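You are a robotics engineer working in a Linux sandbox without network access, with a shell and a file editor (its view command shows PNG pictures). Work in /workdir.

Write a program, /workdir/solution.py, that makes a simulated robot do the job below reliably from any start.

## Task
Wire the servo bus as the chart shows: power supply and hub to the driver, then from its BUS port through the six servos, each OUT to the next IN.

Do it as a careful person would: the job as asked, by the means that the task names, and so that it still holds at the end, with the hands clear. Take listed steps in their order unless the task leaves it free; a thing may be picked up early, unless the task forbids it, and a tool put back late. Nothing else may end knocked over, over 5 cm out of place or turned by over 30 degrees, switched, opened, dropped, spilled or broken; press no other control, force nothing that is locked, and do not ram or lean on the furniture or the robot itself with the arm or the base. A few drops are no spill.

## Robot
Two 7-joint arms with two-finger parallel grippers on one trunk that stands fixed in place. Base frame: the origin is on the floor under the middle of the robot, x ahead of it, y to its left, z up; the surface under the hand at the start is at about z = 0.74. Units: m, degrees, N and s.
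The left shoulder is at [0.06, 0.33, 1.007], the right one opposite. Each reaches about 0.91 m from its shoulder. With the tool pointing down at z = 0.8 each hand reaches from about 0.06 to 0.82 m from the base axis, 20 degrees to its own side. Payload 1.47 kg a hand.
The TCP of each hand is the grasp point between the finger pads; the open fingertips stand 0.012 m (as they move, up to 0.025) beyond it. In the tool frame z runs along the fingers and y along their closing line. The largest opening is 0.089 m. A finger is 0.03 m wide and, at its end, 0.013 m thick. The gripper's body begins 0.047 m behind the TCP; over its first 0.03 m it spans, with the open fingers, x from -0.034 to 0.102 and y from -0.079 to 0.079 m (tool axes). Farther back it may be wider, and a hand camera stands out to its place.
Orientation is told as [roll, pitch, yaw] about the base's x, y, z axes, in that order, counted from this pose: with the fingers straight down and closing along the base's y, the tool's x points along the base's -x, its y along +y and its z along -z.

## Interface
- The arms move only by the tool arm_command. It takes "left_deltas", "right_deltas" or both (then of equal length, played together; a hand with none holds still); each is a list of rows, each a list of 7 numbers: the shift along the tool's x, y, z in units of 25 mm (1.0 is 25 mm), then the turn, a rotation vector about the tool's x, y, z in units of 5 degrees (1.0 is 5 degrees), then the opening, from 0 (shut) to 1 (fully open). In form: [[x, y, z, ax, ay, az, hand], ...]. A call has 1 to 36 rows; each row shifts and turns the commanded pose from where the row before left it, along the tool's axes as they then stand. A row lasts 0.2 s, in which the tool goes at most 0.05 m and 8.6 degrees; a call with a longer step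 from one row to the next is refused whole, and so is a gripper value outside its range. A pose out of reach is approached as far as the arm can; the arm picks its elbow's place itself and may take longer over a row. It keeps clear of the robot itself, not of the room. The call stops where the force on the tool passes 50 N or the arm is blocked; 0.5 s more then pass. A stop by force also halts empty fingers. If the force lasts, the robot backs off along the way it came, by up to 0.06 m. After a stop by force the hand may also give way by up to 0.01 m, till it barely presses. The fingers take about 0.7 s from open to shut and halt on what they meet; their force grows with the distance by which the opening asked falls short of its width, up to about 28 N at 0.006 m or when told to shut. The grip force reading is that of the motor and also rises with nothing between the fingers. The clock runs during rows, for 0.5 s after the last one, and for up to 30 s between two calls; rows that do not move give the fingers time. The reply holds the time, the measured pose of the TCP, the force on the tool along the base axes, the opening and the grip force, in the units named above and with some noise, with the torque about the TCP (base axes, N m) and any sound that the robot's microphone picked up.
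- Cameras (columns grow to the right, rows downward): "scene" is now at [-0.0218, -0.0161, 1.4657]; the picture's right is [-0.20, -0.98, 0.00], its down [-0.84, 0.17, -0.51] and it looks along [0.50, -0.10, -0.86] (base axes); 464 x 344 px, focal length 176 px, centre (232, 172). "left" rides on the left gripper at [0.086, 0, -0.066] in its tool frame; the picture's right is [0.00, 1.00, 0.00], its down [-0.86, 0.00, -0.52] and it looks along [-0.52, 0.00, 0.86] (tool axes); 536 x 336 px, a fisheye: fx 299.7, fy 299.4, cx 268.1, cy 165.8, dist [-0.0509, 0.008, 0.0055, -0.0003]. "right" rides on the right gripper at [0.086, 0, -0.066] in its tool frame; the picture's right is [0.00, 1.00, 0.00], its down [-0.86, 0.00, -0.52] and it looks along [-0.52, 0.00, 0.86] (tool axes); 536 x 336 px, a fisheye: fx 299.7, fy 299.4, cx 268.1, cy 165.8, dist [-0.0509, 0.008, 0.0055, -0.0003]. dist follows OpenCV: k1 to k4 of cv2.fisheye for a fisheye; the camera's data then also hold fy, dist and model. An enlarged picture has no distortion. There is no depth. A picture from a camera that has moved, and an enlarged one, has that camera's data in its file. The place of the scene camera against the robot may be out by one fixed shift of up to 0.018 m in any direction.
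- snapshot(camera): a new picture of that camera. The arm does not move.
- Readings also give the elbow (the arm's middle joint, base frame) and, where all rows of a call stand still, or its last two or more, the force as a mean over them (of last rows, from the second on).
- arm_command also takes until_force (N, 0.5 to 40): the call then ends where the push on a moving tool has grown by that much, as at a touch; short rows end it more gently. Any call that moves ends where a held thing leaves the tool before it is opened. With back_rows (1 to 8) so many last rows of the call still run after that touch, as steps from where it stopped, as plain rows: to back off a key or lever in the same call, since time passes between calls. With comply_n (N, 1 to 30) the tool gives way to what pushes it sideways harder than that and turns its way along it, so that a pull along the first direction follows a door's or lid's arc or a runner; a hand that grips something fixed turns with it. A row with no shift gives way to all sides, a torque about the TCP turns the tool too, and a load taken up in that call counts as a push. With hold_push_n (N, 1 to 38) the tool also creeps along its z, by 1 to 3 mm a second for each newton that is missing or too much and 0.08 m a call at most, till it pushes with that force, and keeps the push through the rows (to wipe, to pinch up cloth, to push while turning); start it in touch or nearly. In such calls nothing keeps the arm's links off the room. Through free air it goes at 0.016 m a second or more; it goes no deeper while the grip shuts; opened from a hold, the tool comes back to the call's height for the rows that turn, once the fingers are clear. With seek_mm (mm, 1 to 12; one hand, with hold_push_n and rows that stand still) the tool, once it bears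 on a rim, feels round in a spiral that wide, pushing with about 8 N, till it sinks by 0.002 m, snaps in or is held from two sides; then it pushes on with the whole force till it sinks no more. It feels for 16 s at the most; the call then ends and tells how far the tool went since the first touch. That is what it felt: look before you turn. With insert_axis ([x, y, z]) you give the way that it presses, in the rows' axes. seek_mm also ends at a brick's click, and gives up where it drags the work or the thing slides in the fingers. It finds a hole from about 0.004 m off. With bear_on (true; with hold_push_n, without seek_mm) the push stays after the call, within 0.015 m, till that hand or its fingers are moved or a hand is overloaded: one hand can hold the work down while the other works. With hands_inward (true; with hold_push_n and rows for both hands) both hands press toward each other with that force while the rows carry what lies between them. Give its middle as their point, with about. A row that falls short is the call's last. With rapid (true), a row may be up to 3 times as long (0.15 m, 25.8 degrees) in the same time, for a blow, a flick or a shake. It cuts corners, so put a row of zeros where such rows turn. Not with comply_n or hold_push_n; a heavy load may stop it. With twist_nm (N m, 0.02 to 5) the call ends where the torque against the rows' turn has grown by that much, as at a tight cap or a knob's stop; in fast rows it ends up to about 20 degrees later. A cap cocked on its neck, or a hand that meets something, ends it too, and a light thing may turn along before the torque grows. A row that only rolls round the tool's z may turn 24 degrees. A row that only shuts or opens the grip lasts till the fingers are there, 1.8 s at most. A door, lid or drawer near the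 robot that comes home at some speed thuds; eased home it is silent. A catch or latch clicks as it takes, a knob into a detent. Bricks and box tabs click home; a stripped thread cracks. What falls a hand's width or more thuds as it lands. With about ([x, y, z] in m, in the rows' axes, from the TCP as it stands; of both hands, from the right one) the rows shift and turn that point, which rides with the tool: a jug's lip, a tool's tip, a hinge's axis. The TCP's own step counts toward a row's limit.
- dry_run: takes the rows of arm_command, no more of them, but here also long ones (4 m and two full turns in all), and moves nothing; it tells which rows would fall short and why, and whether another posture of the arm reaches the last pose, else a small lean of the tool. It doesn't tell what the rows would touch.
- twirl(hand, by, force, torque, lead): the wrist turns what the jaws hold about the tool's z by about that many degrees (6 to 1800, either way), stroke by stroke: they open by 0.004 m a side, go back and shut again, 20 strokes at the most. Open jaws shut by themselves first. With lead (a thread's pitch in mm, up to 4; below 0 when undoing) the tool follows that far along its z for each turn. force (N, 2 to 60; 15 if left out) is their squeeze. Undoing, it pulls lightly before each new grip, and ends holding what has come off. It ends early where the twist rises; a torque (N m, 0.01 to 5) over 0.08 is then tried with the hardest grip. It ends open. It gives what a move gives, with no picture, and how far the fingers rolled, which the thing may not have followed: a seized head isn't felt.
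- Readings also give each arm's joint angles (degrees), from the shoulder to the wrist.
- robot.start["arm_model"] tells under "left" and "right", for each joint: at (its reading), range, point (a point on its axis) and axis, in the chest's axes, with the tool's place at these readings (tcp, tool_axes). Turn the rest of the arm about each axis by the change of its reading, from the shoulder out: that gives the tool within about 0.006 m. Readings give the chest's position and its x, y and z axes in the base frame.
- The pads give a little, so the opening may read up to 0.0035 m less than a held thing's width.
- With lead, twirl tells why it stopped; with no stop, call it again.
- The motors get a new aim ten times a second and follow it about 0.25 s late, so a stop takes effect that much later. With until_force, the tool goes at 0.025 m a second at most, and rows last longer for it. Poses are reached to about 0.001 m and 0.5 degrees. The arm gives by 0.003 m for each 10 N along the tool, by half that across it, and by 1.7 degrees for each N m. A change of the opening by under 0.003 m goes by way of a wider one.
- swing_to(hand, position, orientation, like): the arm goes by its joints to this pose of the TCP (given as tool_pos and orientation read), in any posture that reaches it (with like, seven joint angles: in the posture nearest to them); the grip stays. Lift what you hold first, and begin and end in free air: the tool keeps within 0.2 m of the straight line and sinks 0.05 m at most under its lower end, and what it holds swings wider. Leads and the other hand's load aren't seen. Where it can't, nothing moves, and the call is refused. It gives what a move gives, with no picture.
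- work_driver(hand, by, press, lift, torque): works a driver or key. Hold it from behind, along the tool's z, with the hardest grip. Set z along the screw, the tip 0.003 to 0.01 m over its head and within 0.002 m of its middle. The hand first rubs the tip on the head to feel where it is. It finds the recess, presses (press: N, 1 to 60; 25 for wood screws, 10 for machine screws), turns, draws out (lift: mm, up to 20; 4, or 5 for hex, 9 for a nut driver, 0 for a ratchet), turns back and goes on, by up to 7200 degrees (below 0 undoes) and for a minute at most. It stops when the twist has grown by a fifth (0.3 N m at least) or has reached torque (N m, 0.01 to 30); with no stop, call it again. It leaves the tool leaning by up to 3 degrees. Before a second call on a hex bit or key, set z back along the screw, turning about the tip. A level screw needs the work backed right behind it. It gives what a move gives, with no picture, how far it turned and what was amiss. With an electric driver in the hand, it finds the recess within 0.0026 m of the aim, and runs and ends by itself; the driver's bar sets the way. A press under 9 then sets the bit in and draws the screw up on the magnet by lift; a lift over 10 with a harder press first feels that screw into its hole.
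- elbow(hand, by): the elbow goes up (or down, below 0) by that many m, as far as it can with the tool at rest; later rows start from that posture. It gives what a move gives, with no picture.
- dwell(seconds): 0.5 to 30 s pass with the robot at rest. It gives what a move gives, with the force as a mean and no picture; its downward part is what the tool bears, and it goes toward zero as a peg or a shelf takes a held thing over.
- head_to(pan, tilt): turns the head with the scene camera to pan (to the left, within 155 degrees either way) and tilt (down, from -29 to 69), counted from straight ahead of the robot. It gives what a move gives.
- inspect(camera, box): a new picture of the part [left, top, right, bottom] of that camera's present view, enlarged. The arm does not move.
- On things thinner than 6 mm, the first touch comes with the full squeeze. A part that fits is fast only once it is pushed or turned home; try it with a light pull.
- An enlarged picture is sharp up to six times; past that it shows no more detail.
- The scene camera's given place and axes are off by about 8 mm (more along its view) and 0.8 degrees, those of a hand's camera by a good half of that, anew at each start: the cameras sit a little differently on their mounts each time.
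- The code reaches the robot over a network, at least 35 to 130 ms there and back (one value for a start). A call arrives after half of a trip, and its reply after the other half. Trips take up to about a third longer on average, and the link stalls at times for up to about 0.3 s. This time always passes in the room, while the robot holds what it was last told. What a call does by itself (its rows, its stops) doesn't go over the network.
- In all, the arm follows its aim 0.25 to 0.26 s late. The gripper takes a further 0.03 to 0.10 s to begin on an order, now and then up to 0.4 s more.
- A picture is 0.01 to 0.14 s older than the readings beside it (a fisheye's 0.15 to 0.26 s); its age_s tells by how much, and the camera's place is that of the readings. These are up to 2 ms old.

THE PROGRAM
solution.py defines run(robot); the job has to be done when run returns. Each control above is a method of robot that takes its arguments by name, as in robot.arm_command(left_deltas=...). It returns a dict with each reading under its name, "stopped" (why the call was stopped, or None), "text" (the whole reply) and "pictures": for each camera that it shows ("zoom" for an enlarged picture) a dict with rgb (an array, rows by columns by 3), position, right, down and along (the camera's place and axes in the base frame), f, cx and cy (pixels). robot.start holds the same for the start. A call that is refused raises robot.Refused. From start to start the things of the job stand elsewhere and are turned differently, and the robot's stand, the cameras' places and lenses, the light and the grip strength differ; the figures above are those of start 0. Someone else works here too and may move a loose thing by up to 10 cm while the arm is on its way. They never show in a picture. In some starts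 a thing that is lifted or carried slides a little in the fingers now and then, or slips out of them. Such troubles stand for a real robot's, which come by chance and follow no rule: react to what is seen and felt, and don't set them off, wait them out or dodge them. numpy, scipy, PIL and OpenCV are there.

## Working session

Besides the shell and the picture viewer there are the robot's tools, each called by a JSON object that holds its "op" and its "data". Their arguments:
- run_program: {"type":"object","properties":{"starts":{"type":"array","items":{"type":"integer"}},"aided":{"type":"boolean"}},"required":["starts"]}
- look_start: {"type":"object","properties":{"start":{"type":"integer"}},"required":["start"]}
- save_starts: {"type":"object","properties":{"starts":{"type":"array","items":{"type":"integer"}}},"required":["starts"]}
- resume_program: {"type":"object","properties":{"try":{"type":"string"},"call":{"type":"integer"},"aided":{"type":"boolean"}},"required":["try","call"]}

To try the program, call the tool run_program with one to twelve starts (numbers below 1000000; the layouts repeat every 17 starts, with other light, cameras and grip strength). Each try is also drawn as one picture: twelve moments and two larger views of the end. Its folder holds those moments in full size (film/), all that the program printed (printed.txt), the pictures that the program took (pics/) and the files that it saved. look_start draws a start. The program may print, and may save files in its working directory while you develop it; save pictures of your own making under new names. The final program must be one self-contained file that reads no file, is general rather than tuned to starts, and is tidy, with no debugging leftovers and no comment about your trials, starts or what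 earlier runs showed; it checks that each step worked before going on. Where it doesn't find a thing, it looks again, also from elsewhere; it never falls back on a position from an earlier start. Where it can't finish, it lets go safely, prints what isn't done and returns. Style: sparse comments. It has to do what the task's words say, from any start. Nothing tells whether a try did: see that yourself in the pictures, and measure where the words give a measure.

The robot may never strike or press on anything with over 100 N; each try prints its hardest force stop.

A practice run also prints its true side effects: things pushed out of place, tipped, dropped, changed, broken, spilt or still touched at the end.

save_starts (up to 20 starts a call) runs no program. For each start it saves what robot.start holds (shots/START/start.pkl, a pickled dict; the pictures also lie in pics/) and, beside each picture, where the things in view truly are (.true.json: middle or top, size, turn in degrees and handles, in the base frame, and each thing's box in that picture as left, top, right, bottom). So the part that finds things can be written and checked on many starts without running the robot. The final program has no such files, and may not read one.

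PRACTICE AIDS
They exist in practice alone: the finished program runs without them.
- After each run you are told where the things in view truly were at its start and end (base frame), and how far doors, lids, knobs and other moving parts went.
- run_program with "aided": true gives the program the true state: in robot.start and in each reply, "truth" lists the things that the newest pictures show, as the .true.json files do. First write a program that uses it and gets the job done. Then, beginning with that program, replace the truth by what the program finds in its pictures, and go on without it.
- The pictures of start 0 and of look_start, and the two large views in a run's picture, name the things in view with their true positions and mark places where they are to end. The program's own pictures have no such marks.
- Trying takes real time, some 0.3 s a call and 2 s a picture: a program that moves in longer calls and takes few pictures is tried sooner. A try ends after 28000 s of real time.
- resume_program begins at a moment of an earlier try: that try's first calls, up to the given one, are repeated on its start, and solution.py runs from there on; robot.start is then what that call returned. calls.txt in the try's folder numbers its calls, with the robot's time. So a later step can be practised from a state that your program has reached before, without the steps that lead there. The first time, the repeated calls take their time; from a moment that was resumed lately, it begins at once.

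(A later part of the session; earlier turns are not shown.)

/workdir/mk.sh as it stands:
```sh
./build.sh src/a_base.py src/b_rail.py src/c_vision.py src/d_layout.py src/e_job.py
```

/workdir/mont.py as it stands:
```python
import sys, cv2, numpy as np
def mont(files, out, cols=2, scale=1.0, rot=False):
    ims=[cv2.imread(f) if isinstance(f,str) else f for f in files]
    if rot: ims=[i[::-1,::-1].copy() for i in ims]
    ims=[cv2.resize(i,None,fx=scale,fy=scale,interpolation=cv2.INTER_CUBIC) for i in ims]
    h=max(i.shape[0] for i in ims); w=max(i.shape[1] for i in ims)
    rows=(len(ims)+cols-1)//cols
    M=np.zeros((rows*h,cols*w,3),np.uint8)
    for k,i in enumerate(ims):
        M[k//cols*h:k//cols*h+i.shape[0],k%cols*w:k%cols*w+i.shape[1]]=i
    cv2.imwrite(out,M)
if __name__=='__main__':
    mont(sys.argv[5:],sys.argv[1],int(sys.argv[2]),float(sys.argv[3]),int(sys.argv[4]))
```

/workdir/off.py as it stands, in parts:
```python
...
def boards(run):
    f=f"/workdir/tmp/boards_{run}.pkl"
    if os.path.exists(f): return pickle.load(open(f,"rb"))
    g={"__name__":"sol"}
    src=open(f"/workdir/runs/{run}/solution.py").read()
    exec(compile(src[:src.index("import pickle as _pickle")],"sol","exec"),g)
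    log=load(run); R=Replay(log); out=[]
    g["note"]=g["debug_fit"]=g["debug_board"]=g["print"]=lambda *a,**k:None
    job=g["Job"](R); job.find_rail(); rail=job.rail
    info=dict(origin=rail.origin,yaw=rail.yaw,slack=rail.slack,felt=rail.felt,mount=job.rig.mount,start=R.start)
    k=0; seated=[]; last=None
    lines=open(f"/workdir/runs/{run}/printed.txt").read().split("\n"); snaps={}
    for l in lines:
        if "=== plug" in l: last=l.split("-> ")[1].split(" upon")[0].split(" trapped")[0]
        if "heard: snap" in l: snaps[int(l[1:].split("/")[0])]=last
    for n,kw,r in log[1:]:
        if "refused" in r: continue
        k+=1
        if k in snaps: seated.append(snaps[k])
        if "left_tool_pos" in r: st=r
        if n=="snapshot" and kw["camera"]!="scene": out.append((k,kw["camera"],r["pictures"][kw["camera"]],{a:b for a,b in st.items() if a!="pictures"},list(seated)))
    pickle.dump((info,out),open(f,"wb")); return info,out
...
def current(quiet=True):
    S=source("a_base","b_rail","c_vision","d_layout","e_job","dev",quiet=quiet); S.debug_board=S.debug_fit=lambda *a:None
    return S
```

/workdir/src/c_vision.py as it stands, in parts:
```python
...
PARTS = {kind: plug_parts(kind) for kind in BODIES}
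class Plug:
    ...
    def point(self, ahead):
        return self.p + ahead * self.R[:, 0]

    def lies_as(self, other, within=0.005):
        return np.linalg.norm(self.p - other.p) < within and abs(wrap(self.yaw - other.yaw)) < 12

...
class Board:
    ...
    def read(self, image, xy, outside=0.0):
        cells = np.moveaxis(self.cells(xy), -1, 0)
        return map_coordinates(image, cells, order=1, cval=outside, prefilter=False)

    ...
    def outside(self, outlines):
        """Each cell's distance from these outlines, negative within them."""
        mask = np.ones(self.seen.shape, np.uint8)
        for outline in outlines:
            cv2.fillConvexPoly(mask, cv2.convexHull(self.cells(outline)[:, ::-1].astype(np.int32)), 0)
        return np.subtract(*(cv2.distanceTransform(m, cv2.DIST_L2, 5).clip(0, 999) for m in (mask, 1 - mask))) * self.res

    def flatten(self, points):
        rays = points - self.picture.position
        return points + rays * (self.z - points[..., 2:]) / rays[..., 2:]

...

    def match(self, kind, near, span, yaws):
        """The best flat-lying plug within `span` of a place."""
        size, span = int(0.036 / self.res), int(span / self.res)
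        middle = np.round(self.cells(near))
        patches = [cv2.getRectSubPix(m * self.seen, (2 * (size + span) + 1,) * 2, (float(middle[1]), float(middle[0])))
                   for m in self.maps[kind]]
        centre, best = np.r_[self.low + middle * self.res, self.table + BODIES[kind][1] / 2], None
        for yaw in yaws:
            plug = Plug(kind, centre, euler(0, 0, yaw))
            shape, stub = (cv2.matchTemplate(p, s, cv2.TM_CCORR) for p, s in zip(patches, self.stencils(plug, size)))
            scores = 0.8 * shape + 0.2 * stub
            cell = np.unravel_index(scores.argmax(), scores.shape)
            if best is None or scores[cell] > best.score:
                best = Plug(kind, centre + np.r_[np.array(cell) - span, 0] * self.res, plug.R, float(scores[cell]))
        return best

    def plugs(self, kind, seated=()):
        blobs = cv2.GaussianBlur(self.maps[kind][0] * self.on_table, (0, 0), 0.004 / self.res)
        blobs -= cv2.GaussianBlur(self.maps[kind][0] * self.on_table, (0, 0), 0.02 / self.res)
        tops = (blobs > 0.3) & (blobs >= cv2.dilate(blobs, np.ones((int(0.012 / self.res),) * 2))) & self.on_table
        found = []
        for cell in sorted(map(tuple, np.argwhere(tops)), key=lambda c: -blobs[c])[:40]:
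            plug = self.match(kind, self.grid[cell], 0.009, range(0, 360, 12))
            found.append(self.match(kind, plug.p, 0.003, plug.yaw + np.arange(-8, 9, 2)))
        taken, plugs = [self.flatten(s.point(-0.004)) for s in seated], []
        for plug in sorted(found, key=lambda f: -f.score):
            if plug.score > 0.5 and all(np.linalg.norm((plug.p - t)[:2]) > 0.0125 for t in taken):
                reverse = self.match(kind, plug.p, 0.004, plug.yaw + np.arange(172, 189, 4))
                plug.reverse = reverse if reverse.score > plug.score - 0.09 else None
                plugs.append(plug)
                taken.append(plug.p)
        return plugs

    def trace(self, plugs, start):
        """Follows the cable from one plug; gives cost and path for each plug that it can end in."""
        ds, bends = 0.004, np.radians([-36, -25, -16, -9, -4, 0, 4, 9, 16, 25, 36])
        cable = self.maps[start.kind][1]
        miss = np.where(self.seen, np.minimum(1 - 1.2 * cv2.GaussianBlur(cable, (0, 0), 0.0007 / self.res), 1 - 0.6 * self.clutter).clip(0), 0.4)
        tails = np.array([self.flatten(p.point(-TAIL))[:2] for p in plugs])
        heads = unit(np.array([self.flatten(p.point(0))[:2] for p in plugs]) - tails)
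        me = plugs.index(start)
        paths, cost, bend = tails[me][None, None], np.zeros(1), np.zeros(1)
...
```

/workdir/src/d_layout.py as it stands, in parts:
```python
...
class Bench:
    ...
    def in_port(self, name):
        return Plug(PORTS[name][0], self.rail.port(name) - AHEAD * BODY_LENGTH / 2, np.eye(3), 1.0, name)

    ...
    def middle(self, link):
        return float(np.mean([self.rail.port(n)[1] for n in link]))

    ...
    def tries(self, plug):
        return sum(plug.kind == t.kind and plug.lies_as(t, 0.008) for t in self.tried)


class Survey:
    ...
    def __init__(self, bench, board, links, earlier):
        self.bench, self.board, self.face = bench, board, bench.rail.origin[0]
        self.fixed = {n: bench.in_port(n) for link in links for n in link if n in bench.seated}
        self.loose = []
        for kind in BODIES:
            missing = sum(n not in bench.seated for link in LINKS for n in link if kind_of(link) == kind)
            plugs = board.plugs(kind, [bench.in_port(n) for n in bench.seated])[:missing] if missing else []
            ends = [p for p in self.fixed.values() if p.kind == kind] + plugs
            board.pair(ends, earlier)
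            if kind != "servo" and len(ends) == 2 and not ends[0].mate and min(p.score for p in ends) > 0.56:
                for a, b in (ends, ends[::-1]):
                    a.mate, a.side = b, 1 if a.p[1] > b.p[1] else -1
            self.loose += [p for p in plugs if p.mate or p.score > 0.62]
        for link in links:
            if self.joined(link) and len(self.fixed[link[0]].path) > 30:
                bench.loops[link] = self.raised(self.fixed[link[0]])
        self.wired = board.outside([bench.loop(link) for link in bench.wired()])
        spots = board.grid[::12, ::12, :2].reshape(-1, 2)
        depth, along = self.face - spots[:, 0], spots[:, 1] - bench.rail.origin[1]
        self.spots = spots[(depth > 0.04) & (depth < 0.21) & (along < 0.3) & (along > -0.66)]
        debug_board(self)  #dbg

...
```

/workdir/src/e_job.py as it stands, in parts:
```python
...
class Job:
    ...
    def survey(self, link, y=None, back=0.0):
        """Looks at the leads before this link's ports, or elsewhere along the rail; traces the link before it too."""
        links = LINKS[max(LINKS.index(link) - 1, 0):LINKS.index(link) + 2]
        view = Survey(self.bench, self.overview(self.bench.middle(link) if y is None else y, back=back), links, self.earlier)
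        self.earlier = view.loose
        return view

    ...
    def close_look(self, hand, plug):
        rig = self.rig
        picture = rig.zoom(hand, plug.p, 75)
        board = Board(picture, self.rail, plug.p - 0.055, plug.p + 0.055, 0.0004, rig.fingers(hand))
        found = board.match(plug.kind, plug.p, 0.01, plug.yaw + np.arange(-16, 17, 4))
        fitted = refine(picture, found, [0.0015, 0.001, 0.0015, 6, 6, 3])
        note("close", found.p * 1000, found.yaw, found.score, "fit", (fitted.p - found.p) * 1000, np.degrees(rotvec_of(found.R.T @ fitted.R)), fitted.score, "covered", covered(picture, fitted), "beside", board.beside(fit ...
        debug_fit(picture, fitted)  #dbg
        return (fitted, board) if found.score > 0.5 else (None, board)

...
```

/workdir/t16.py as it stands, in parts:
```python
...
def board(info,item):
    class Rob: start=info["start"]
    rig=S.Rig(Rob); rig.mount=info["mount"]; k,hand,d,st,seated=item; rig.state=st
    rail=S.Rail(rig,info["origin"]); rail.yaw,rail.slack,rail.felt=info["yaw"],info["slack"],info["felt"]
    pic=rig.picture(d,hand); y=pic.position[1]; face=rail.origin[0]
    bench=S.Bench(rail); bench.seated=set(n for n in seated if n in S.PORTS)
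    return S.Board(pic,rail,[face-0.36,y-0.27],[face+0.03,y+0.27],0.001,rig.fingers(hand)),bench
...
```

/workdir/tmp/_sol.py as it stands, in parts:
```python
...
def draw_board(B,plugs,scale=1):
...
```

View /workdir/tmp/m.jpg

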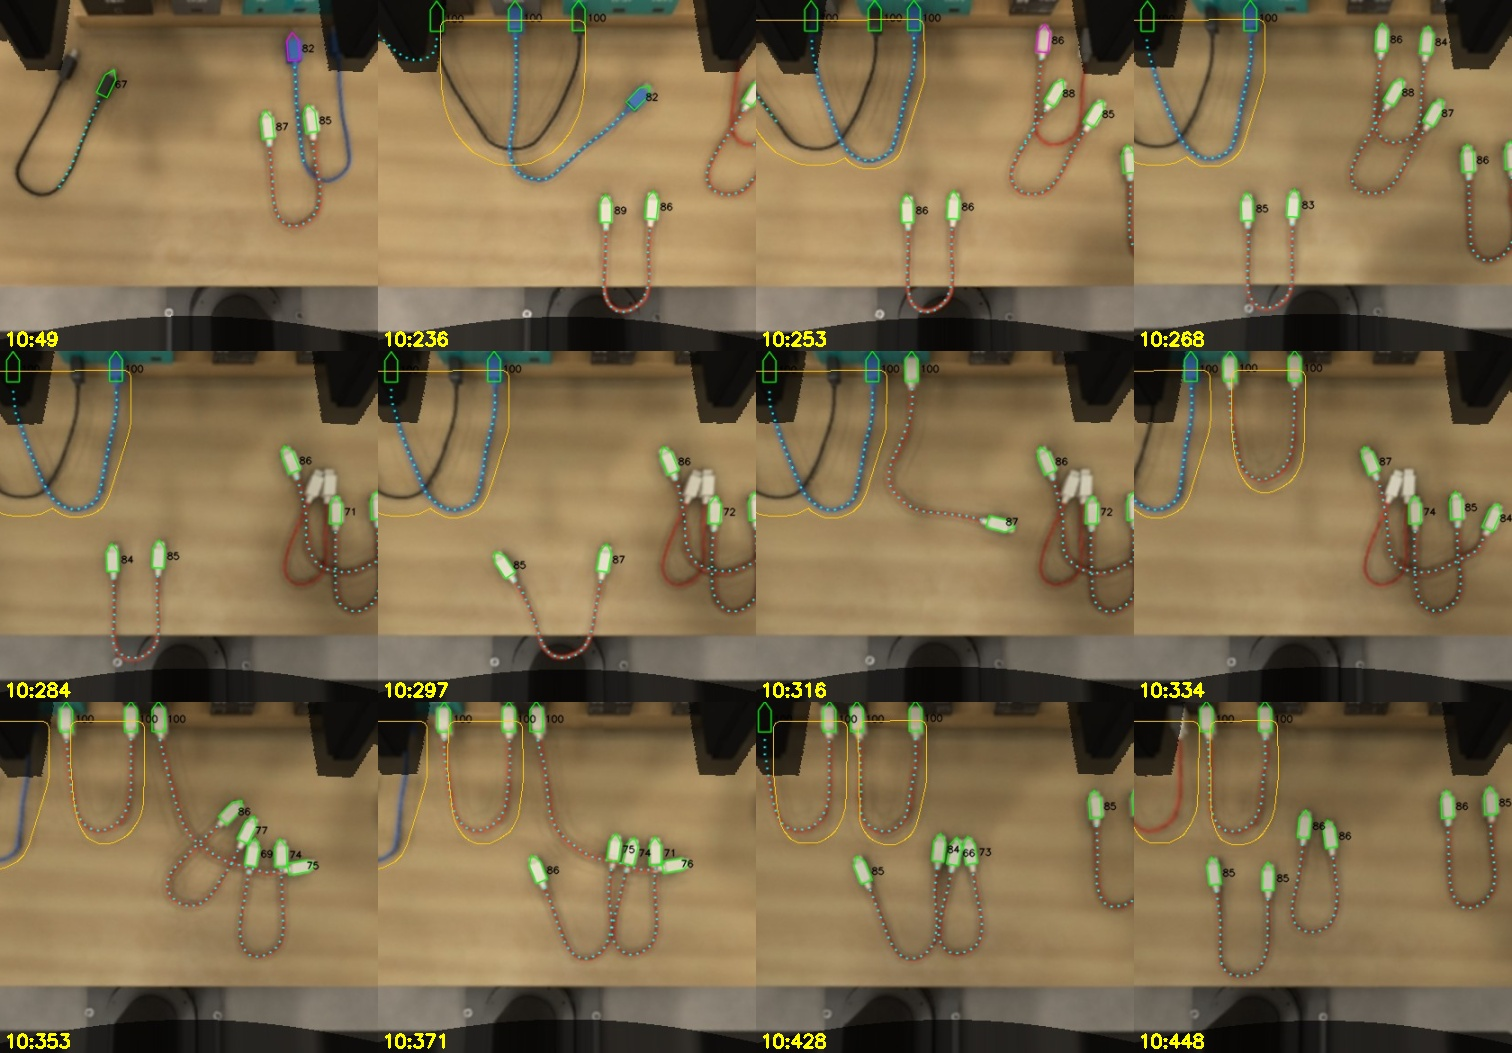

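```bash
cd /workdir && cat > t21.py <<'EOF'
from t16 import *
info,items=boards("014_start10")
for item in items:
    if item[0] in (284,334):
        B,bench=board(info,item)
        print([( (p.p[:2]*1000).round().tolist(),round(p.yaw),round(p.score,2)) for p in B.plugs("servo",[bench.in_port(n) for n in bench.seated])])
EOF
python3 t21.py
```

```text
[([427.0, -153.0], 22, 0.86), ([322.0, -6.0], -4, 0.84), ([376.0, -248.0], 2, 0.84), ([318.0, 45.0], 2, 0.83), ([365.0, -287.0], -24, 0.83), ([371.0, -203.0], -4, 0.71), ([402.0, -194.0], -6, 0.56)]
[([375.0, -248.0], 4, 0.86), ([427.0, -153.0], 22, 0.85), ([364.0, -287.0], -24, 0.83), ([434.0, -356.0], 2, 0.82), ([371.0, -202.0], 0, 0.75), ([402.0, -194.0], -4, 0.61)]
```

```bash
cd /workdir && python3 - <<'EOF'
p='src/c_vision.py'; s=open(p).read()
def rep(a,b):
    global s
    assert s.count(a)==1,(s.count(a),a)
    s=s.replace(a,b)
rep('''    def match(self, kind, near, span, yaws):
        """The best flat-lying plug within `span` of a place."""
''','''    def maps_without(self, kind, plugs=()):
        shapes, cables = (m * self.seen for m in self.maps[kind])
        outlines = [self.flatten(p.p + part @ p.R.T) for p in plugs for part in PARTS[kind][:3]]
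        return shapes * (self.outside(outlines) > 0), cables

    def match(self, kind, maps, near, span, yaws):
        """The best flat-lying plug within `span` of a place."""
''')
rep('''        patches = [cv2.getRectSubPix(m * self.seen, (2 * (size + span) + 1,) * 2, (float(middle[1]), float(middle[0])))
                   for m in self.maps[kind]]
''','''        patches = [cv2.getRectSubPix(m, (2 * (size + span) + 1,) * 2, (float(middle[1]), float(middle[0]))) for m in maps]
''')
a=s.index('    def plugs(self'); b=s.index('    def trace(')
s=s[:a]+'''    def plugs(self, kind, seated=()):
        """The loose plugs of a kind. A second pass, with the first finds blanked out, gets those that touch them."""
        found, taken = [], [self.flatten(s.point(-0.004)) for s in seated]
        for _ in range(2):
            maps = self.maps_without(kind, found)
            blobs = np.subtract(*(cv2.GaussianBlur(maps[0] * self.on_table, (0, 0), size / self.res) for size in (0.004, 0.02)))
            tops = (blobs > 0.3) & (blobs >= cv2.dilate(blobs, np.ones((int(0.012 / self.res),) * 2))) & self.on_table
            cells = sorted(map(tuple, np.argwhere(tops)), key=lambda c: -blobs[c])[:30]
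            for plug in sorted((self.match(kind, maps, self.grid[c], 0.009, range(0, 360, 12)) for c in cells), key=lambda p: -p.score):
                if plug.score > 0.45 and all(np.linalg.norm((plug.p - t)[:2]) > 0.011 for t in taken):
                    found.append(plug)
                    taken.append(plug.p)
        plugs = []
        for rough in found:
            maps = self.maps_without(kind, [p for p in found if p is not rough])
            plug, reverse = sorted((self.match(kind, maps, rough.p, 0.004, rough.yaw + back + np.arange(-8, 9, 2)) for back in (0, 180)),
                                   key=lambda p: -p.score)
            plug.reverse = reverse if reverse.score > plug.score - 0.09 else None
            plugs += [plug] * (plug.score > 0.5)
        return sorted(plugs, key=lambda p: -p.score)

'''+s[b:]
open(p,'w').write(s)
p='src/e_job.py'; s=open(p).read()
rep('''        found = board.match(plug.kind, plug.p, 0.01, plug.yaw + np.arange(-16, 17, 4))
''','''        found = board.match(plug.kind, board.maps_without(plug.kind), plug.p, 0.01, plug.yaw + np.arange(-16, 17, 4))
''')
open(p,'w').write(s)
p='src/d_layout.py'; s=open(p).read()
rep('''            plugs = board.plugs(kind, [bench.in_port(n) for n in bench.seated])[:missing] if missing else []
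''','''            plugs = board.plugs(kind, [bench.in_port(n) for n in bench.seated]) if missing else []
            plugs = sorted(plugs, key=lambda p: 0.04 * bench.tries(p) - p.score)[:missing]
''')
open(p,'w').write(s)
EOF
python3 t21.py
cat > t22.py <<'EOF'
"""compare old and new survey on all boards of run 014"""
from off import *
import glob,time
S=current()
g={"__name__":"sol"}; src=open("runs/014_start10/solution.py").read(); exec(compile(src[:src.index("import pickle as _pickle")],"sol","exec"),g)
g["note"]=g["debug_fit"]=g["debug_board"]=lambda *a,**k:None
class O: 
    def __getattr__(s,k): return g[k]
O=O(); n=0; T=[0,0]
for run in sys.argv[1:]:
    info,items=boards(run)
    for item in items[1::2]:
        t0=time.time(); a,_=survey(O,info,item); t1=time.time(); b,_=survey(S,info,item); T[0]+=t1-t0; T[1]+=time.time()-t1; n+=1
        f=lambda p:f"{p.kind[0]}{((p.p-info['origin'])[:2]*1000).round().astype(int).tolist()} {p.yaw:.0f} {p.score:.2f}{'m' if p.mate else ''}"
        gone=[f(p) for p in a.loose if not any(p.lies_as(q) for q in b.loose)]; new=[f(p) for p in b.loose if not any(p.lies_as(q) for q in a.loose)]
        if gone or new: print(run[4:],item[0],"gone",gone,"new",new,flush=True)
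print(n,T)
EOF
(python3 t22.py 014_start{2,3,7,8,9,10} > tmp/a.txt &  python3 t22.py 014_start{11,13,14,15,16} > tmp/b.txt; wait); cat tmp/a.txt tmp/b.txt
```

```text
[([427.0, -153.0], 22, 0.86), ([322.0, -6.0], -4, 0.84), ([376.0, -248.0], 2, 0.84), ([318.0, 45.0], 2, 0.83), ([365.0, -287.0], -24, 0.83), ([402.0, -177.0], -18, 0.8), ([372.0, -203.0], -4, 0.8), ([402.0, -194.0], -6, 0.77)]
[([375.0, -248.0], 4, 0.86), ([427.0, -153.0], 22, 0.85), ([401.0, -177.0], -18, 0.84), ([364.0, -287.0], -24, 0.83), ([371.0, -202.0], 0, 0.83), ([434.0, -356.0], 2, 0.82), ([402.0, -194.0], -4, 0.81)]
Still running in the background as job /tmp/bash_jobs.1000/cfe52c7b3baf (pid 4986).
```

```bash
cd /workdir && cat tmp/a.txt tmp/b.txt | cut -c1-170
```

```text
start2 49 gone ['p[-346, 330] -72 0.70m'] new ['p[-131, 179] -2 0.84m']
start2 109 gone ['p[-347, 333] -72 0.72m'] new ['p[-131, 180] -2 0.78m']
start3 314 gone [] new ['s[-136, -97] -68 0.79m']
start7 49 gone ['p[-296, 83] 92 0.62m'] new ['p[-59, 267] 18 0.61m']
start7 217 gone ['s[-292, -272] 96 0.69'] new []
start8 75 gone ['p[-343, -113] 80 0.63m', 's[-142, 1] 28 0.64m'] new ['p[-121, 127] -10 0.79m']
start8 109 gone ['s[-141, 2] 28 0.68m'] new []
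start10 49 gone ['p[-344, -122] 80 0.63m'] new ['p[-47, 246] -28 0.67m']
start10 154 gone ['p[-347, 339] -86 0.62m'] new ['p[-45, 247] -24 0.67m']
start10 284 gone [] new ['s[-121, -212] -18 0.80m', 's[-121, -229] -6 0.77m']
start10 316 gone [] new ['s[-122, -212] -18 0.78m', 's[-121, -229] -8 0.76m']
start10 411 gone [] new ['s[-141, -234] -12 0.80m']
107 [430.8765287399292, 335.09342789649963]
start15 79 gone ['p[-155, 120] -8 0.66m'] new []
start15 100 gone ['p[-327, -16] -88 0.57m'] new []
start15 254 gone ['s[-297, -416] 96 0.68'] new []
72 [308.3108100891113, 257.7106263637543]
```

```bash
cd /workdir && cat > t23.py <<'EOF'
from off import *
from mont import mont
S=current(); ims=[]
for a in sys.argv[1:]:
    run,ks=a.split(":"); info,items=boards(run)
    for item in items:
        if str(item[0]) in ks.split(","):
            v,_=survey(S,info,item); im=S.draw_board(v.board,list(v.fixed.values())+v.loose)[:340]
            cv2.putText(im,a,(4,334),0,0.6,(0,255,255),2); ims.append(im)
            print([(k,[(((p.p-info["origin"])[:2]*1000).round().tolist(),round(p.yaw),round(p.score,2)) for p in v.board.plugs(k)]) for k in ("power","servo")])
mont(ims,"tmp/m.jpg",3)
EOF
python3 t23.py 014_start8:75,109 014_start15:79
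```

```text
[('power', [([-121.0, 127.0], -10, 0.79), ([-112.0, 174.0], -10, 0.78)]), ('servo', [([-65.0, -62.0], 4, 0.85), ([-119.0, -41.0], 26, 0.84), ([-60.0, -110.0], 4, 0.82)])]
[('power', [([7.0, 37.0], -2, 0.69), ([5.0, 195.0], -176, 0.65)]), ('servo', [([-119.0, -40.0], 28, 0.84), ([-65.0, -61.0], 4, 0.84), ([-60.0, -109.0], 4, 0.83)])]
[('power', [([-148.0, 166.0], -6, 0.86)]), ('servo', [([-68.0, -13.0], 6, 0.86), ([-82.0, -88.0], -12, 0.81)])]
```

View /workdir/tmp/m.jpg

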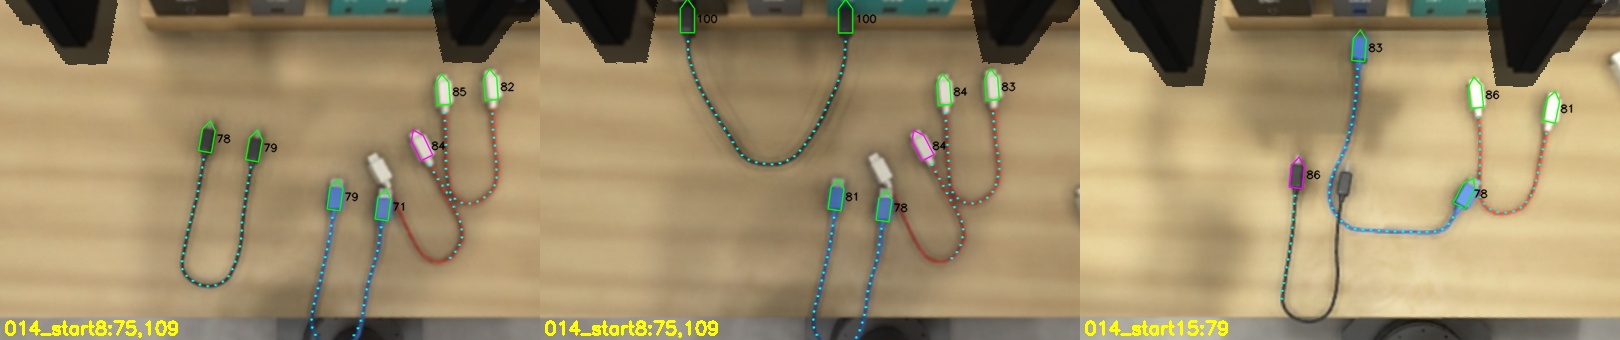

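```bash
cd /workdir && python3 - <<'EOF'
p='src/c_vision.py'; s=open(p).read()
a=s.index('    def plugs(self'); b=s.index('    def trace(')
s=s[:a]+'''    def plugs(self, kind, seated=()):
        """The loose plugs of a kind. A second pass, with the first finds blanked out, gets those that touch them."""
        def fitted(rough, others, back=0):
            return self.match(kind, self.maps_without(kind, others), rough.p, 0.004, rough.yaw + back + np.arange(-8, 9, 2))

        found, plugs, taken = [], [], [self.flatten(s.point(-0.004)) for s in seated]
        for _ in range(2):
            maps = self.maps_without(kind, found)
            blobs = np.subtract(*(cv2.GaussianBlur(maps[0] * self.on_table, (0, 0), size / self.res) for size in (0.004, 0.02)))
            tops = (blobs > 0.3) & (blobs >= cv2.dilate(blobs, np.ones((int(0.012 / self.res),) * 2))) & self.on_table
            cells = sorted(map(tuple, np.argwhere(tops)), key=lambda c: -blobs[c])[:30]
            for rough in sorted((self.match(kind, maps, self.grid[c], 0.009, range(0, 360, 12)) for c in cells), key=lambda p: -p.score):
                if rough.score > 0.4 and all(np.linalg.norm((rough.p - t)[:2]) > 0.0125 for t in taken):
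                    found += [plug for plug in [fitted(rough, found)] if plug.score > 0.48]
        for rough in found:
            plug, reverse = sorted((fitted(rough, [p for p in found if p is not rough], back) for back in (0, 180)), key=lambda p: -p.score)
            plug.reverse = reverse if reverse.score > plug.score - 0.09 else None
            plugs.append(plug)
        return [plug for plug in plugs if plug.score > 0.5]

'''+s[b:]
open(p,'w').write(s)
EOF
python3 t23.py 014_start8:75,109 014_start15:79 014_start10:284
```

```text
[('power', [([-121.0, 127.0], -10, 0.79), ([-112.0, 174.0], -10, 0.78)]), ('servo', [([-119.0, -41.0], 26, 0.84), ([-65.0, -62.0], 4, 0.85), ([-60.0, -110.0], 4, 0.82), ([-142.0, 1.0], 28, 0.64)])]
[('power', [([7.0, 37.0], -2, 0.69), ([5.0, 195.0], -176, 0.65)]), ('servo', [([-119.0, -40.0], 28, 0.84), ([-65.0, -61.0], 4, 0.84), ([-60.0, -109.0], 4, 0.83), ([-141.0, 2.0], 28, 0.68)])]
[('power', [([-155.0, 119.0], -10, 0.8), ([-148.0, 166.0], -6, 0.86)]), ('servo', [([-82.0, -88.0], -12, 0.81), ([-68.0, -13.0], 6, 0.85)])]
[('power', [([9.0, 50.0], 2, 0.64)]), ('servo', [([-96.0, -188.0], 22, 0.86), ([-147.0, -283.0], 2, 0.84), ([-158.0, -322.0], -24, 0.83), ([-205.0, 10.0], 2, 0.83), ([-201.0, -41.0], -4, 0.84), ([-152.0, -238.0], -4, 0.8), ([-122.0, -229.0], -6, 0.74), ([-121.0, -213.0], -20, 0.83)])]
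```

```bash
cd /workdir && ./mk.sh && python3 -m pyflakes solution.py 2>&1 | head; rm -rf tmp/src_015; cp -r src tmp/src_015
```

```text
python3.13: No module named pyflakes
```

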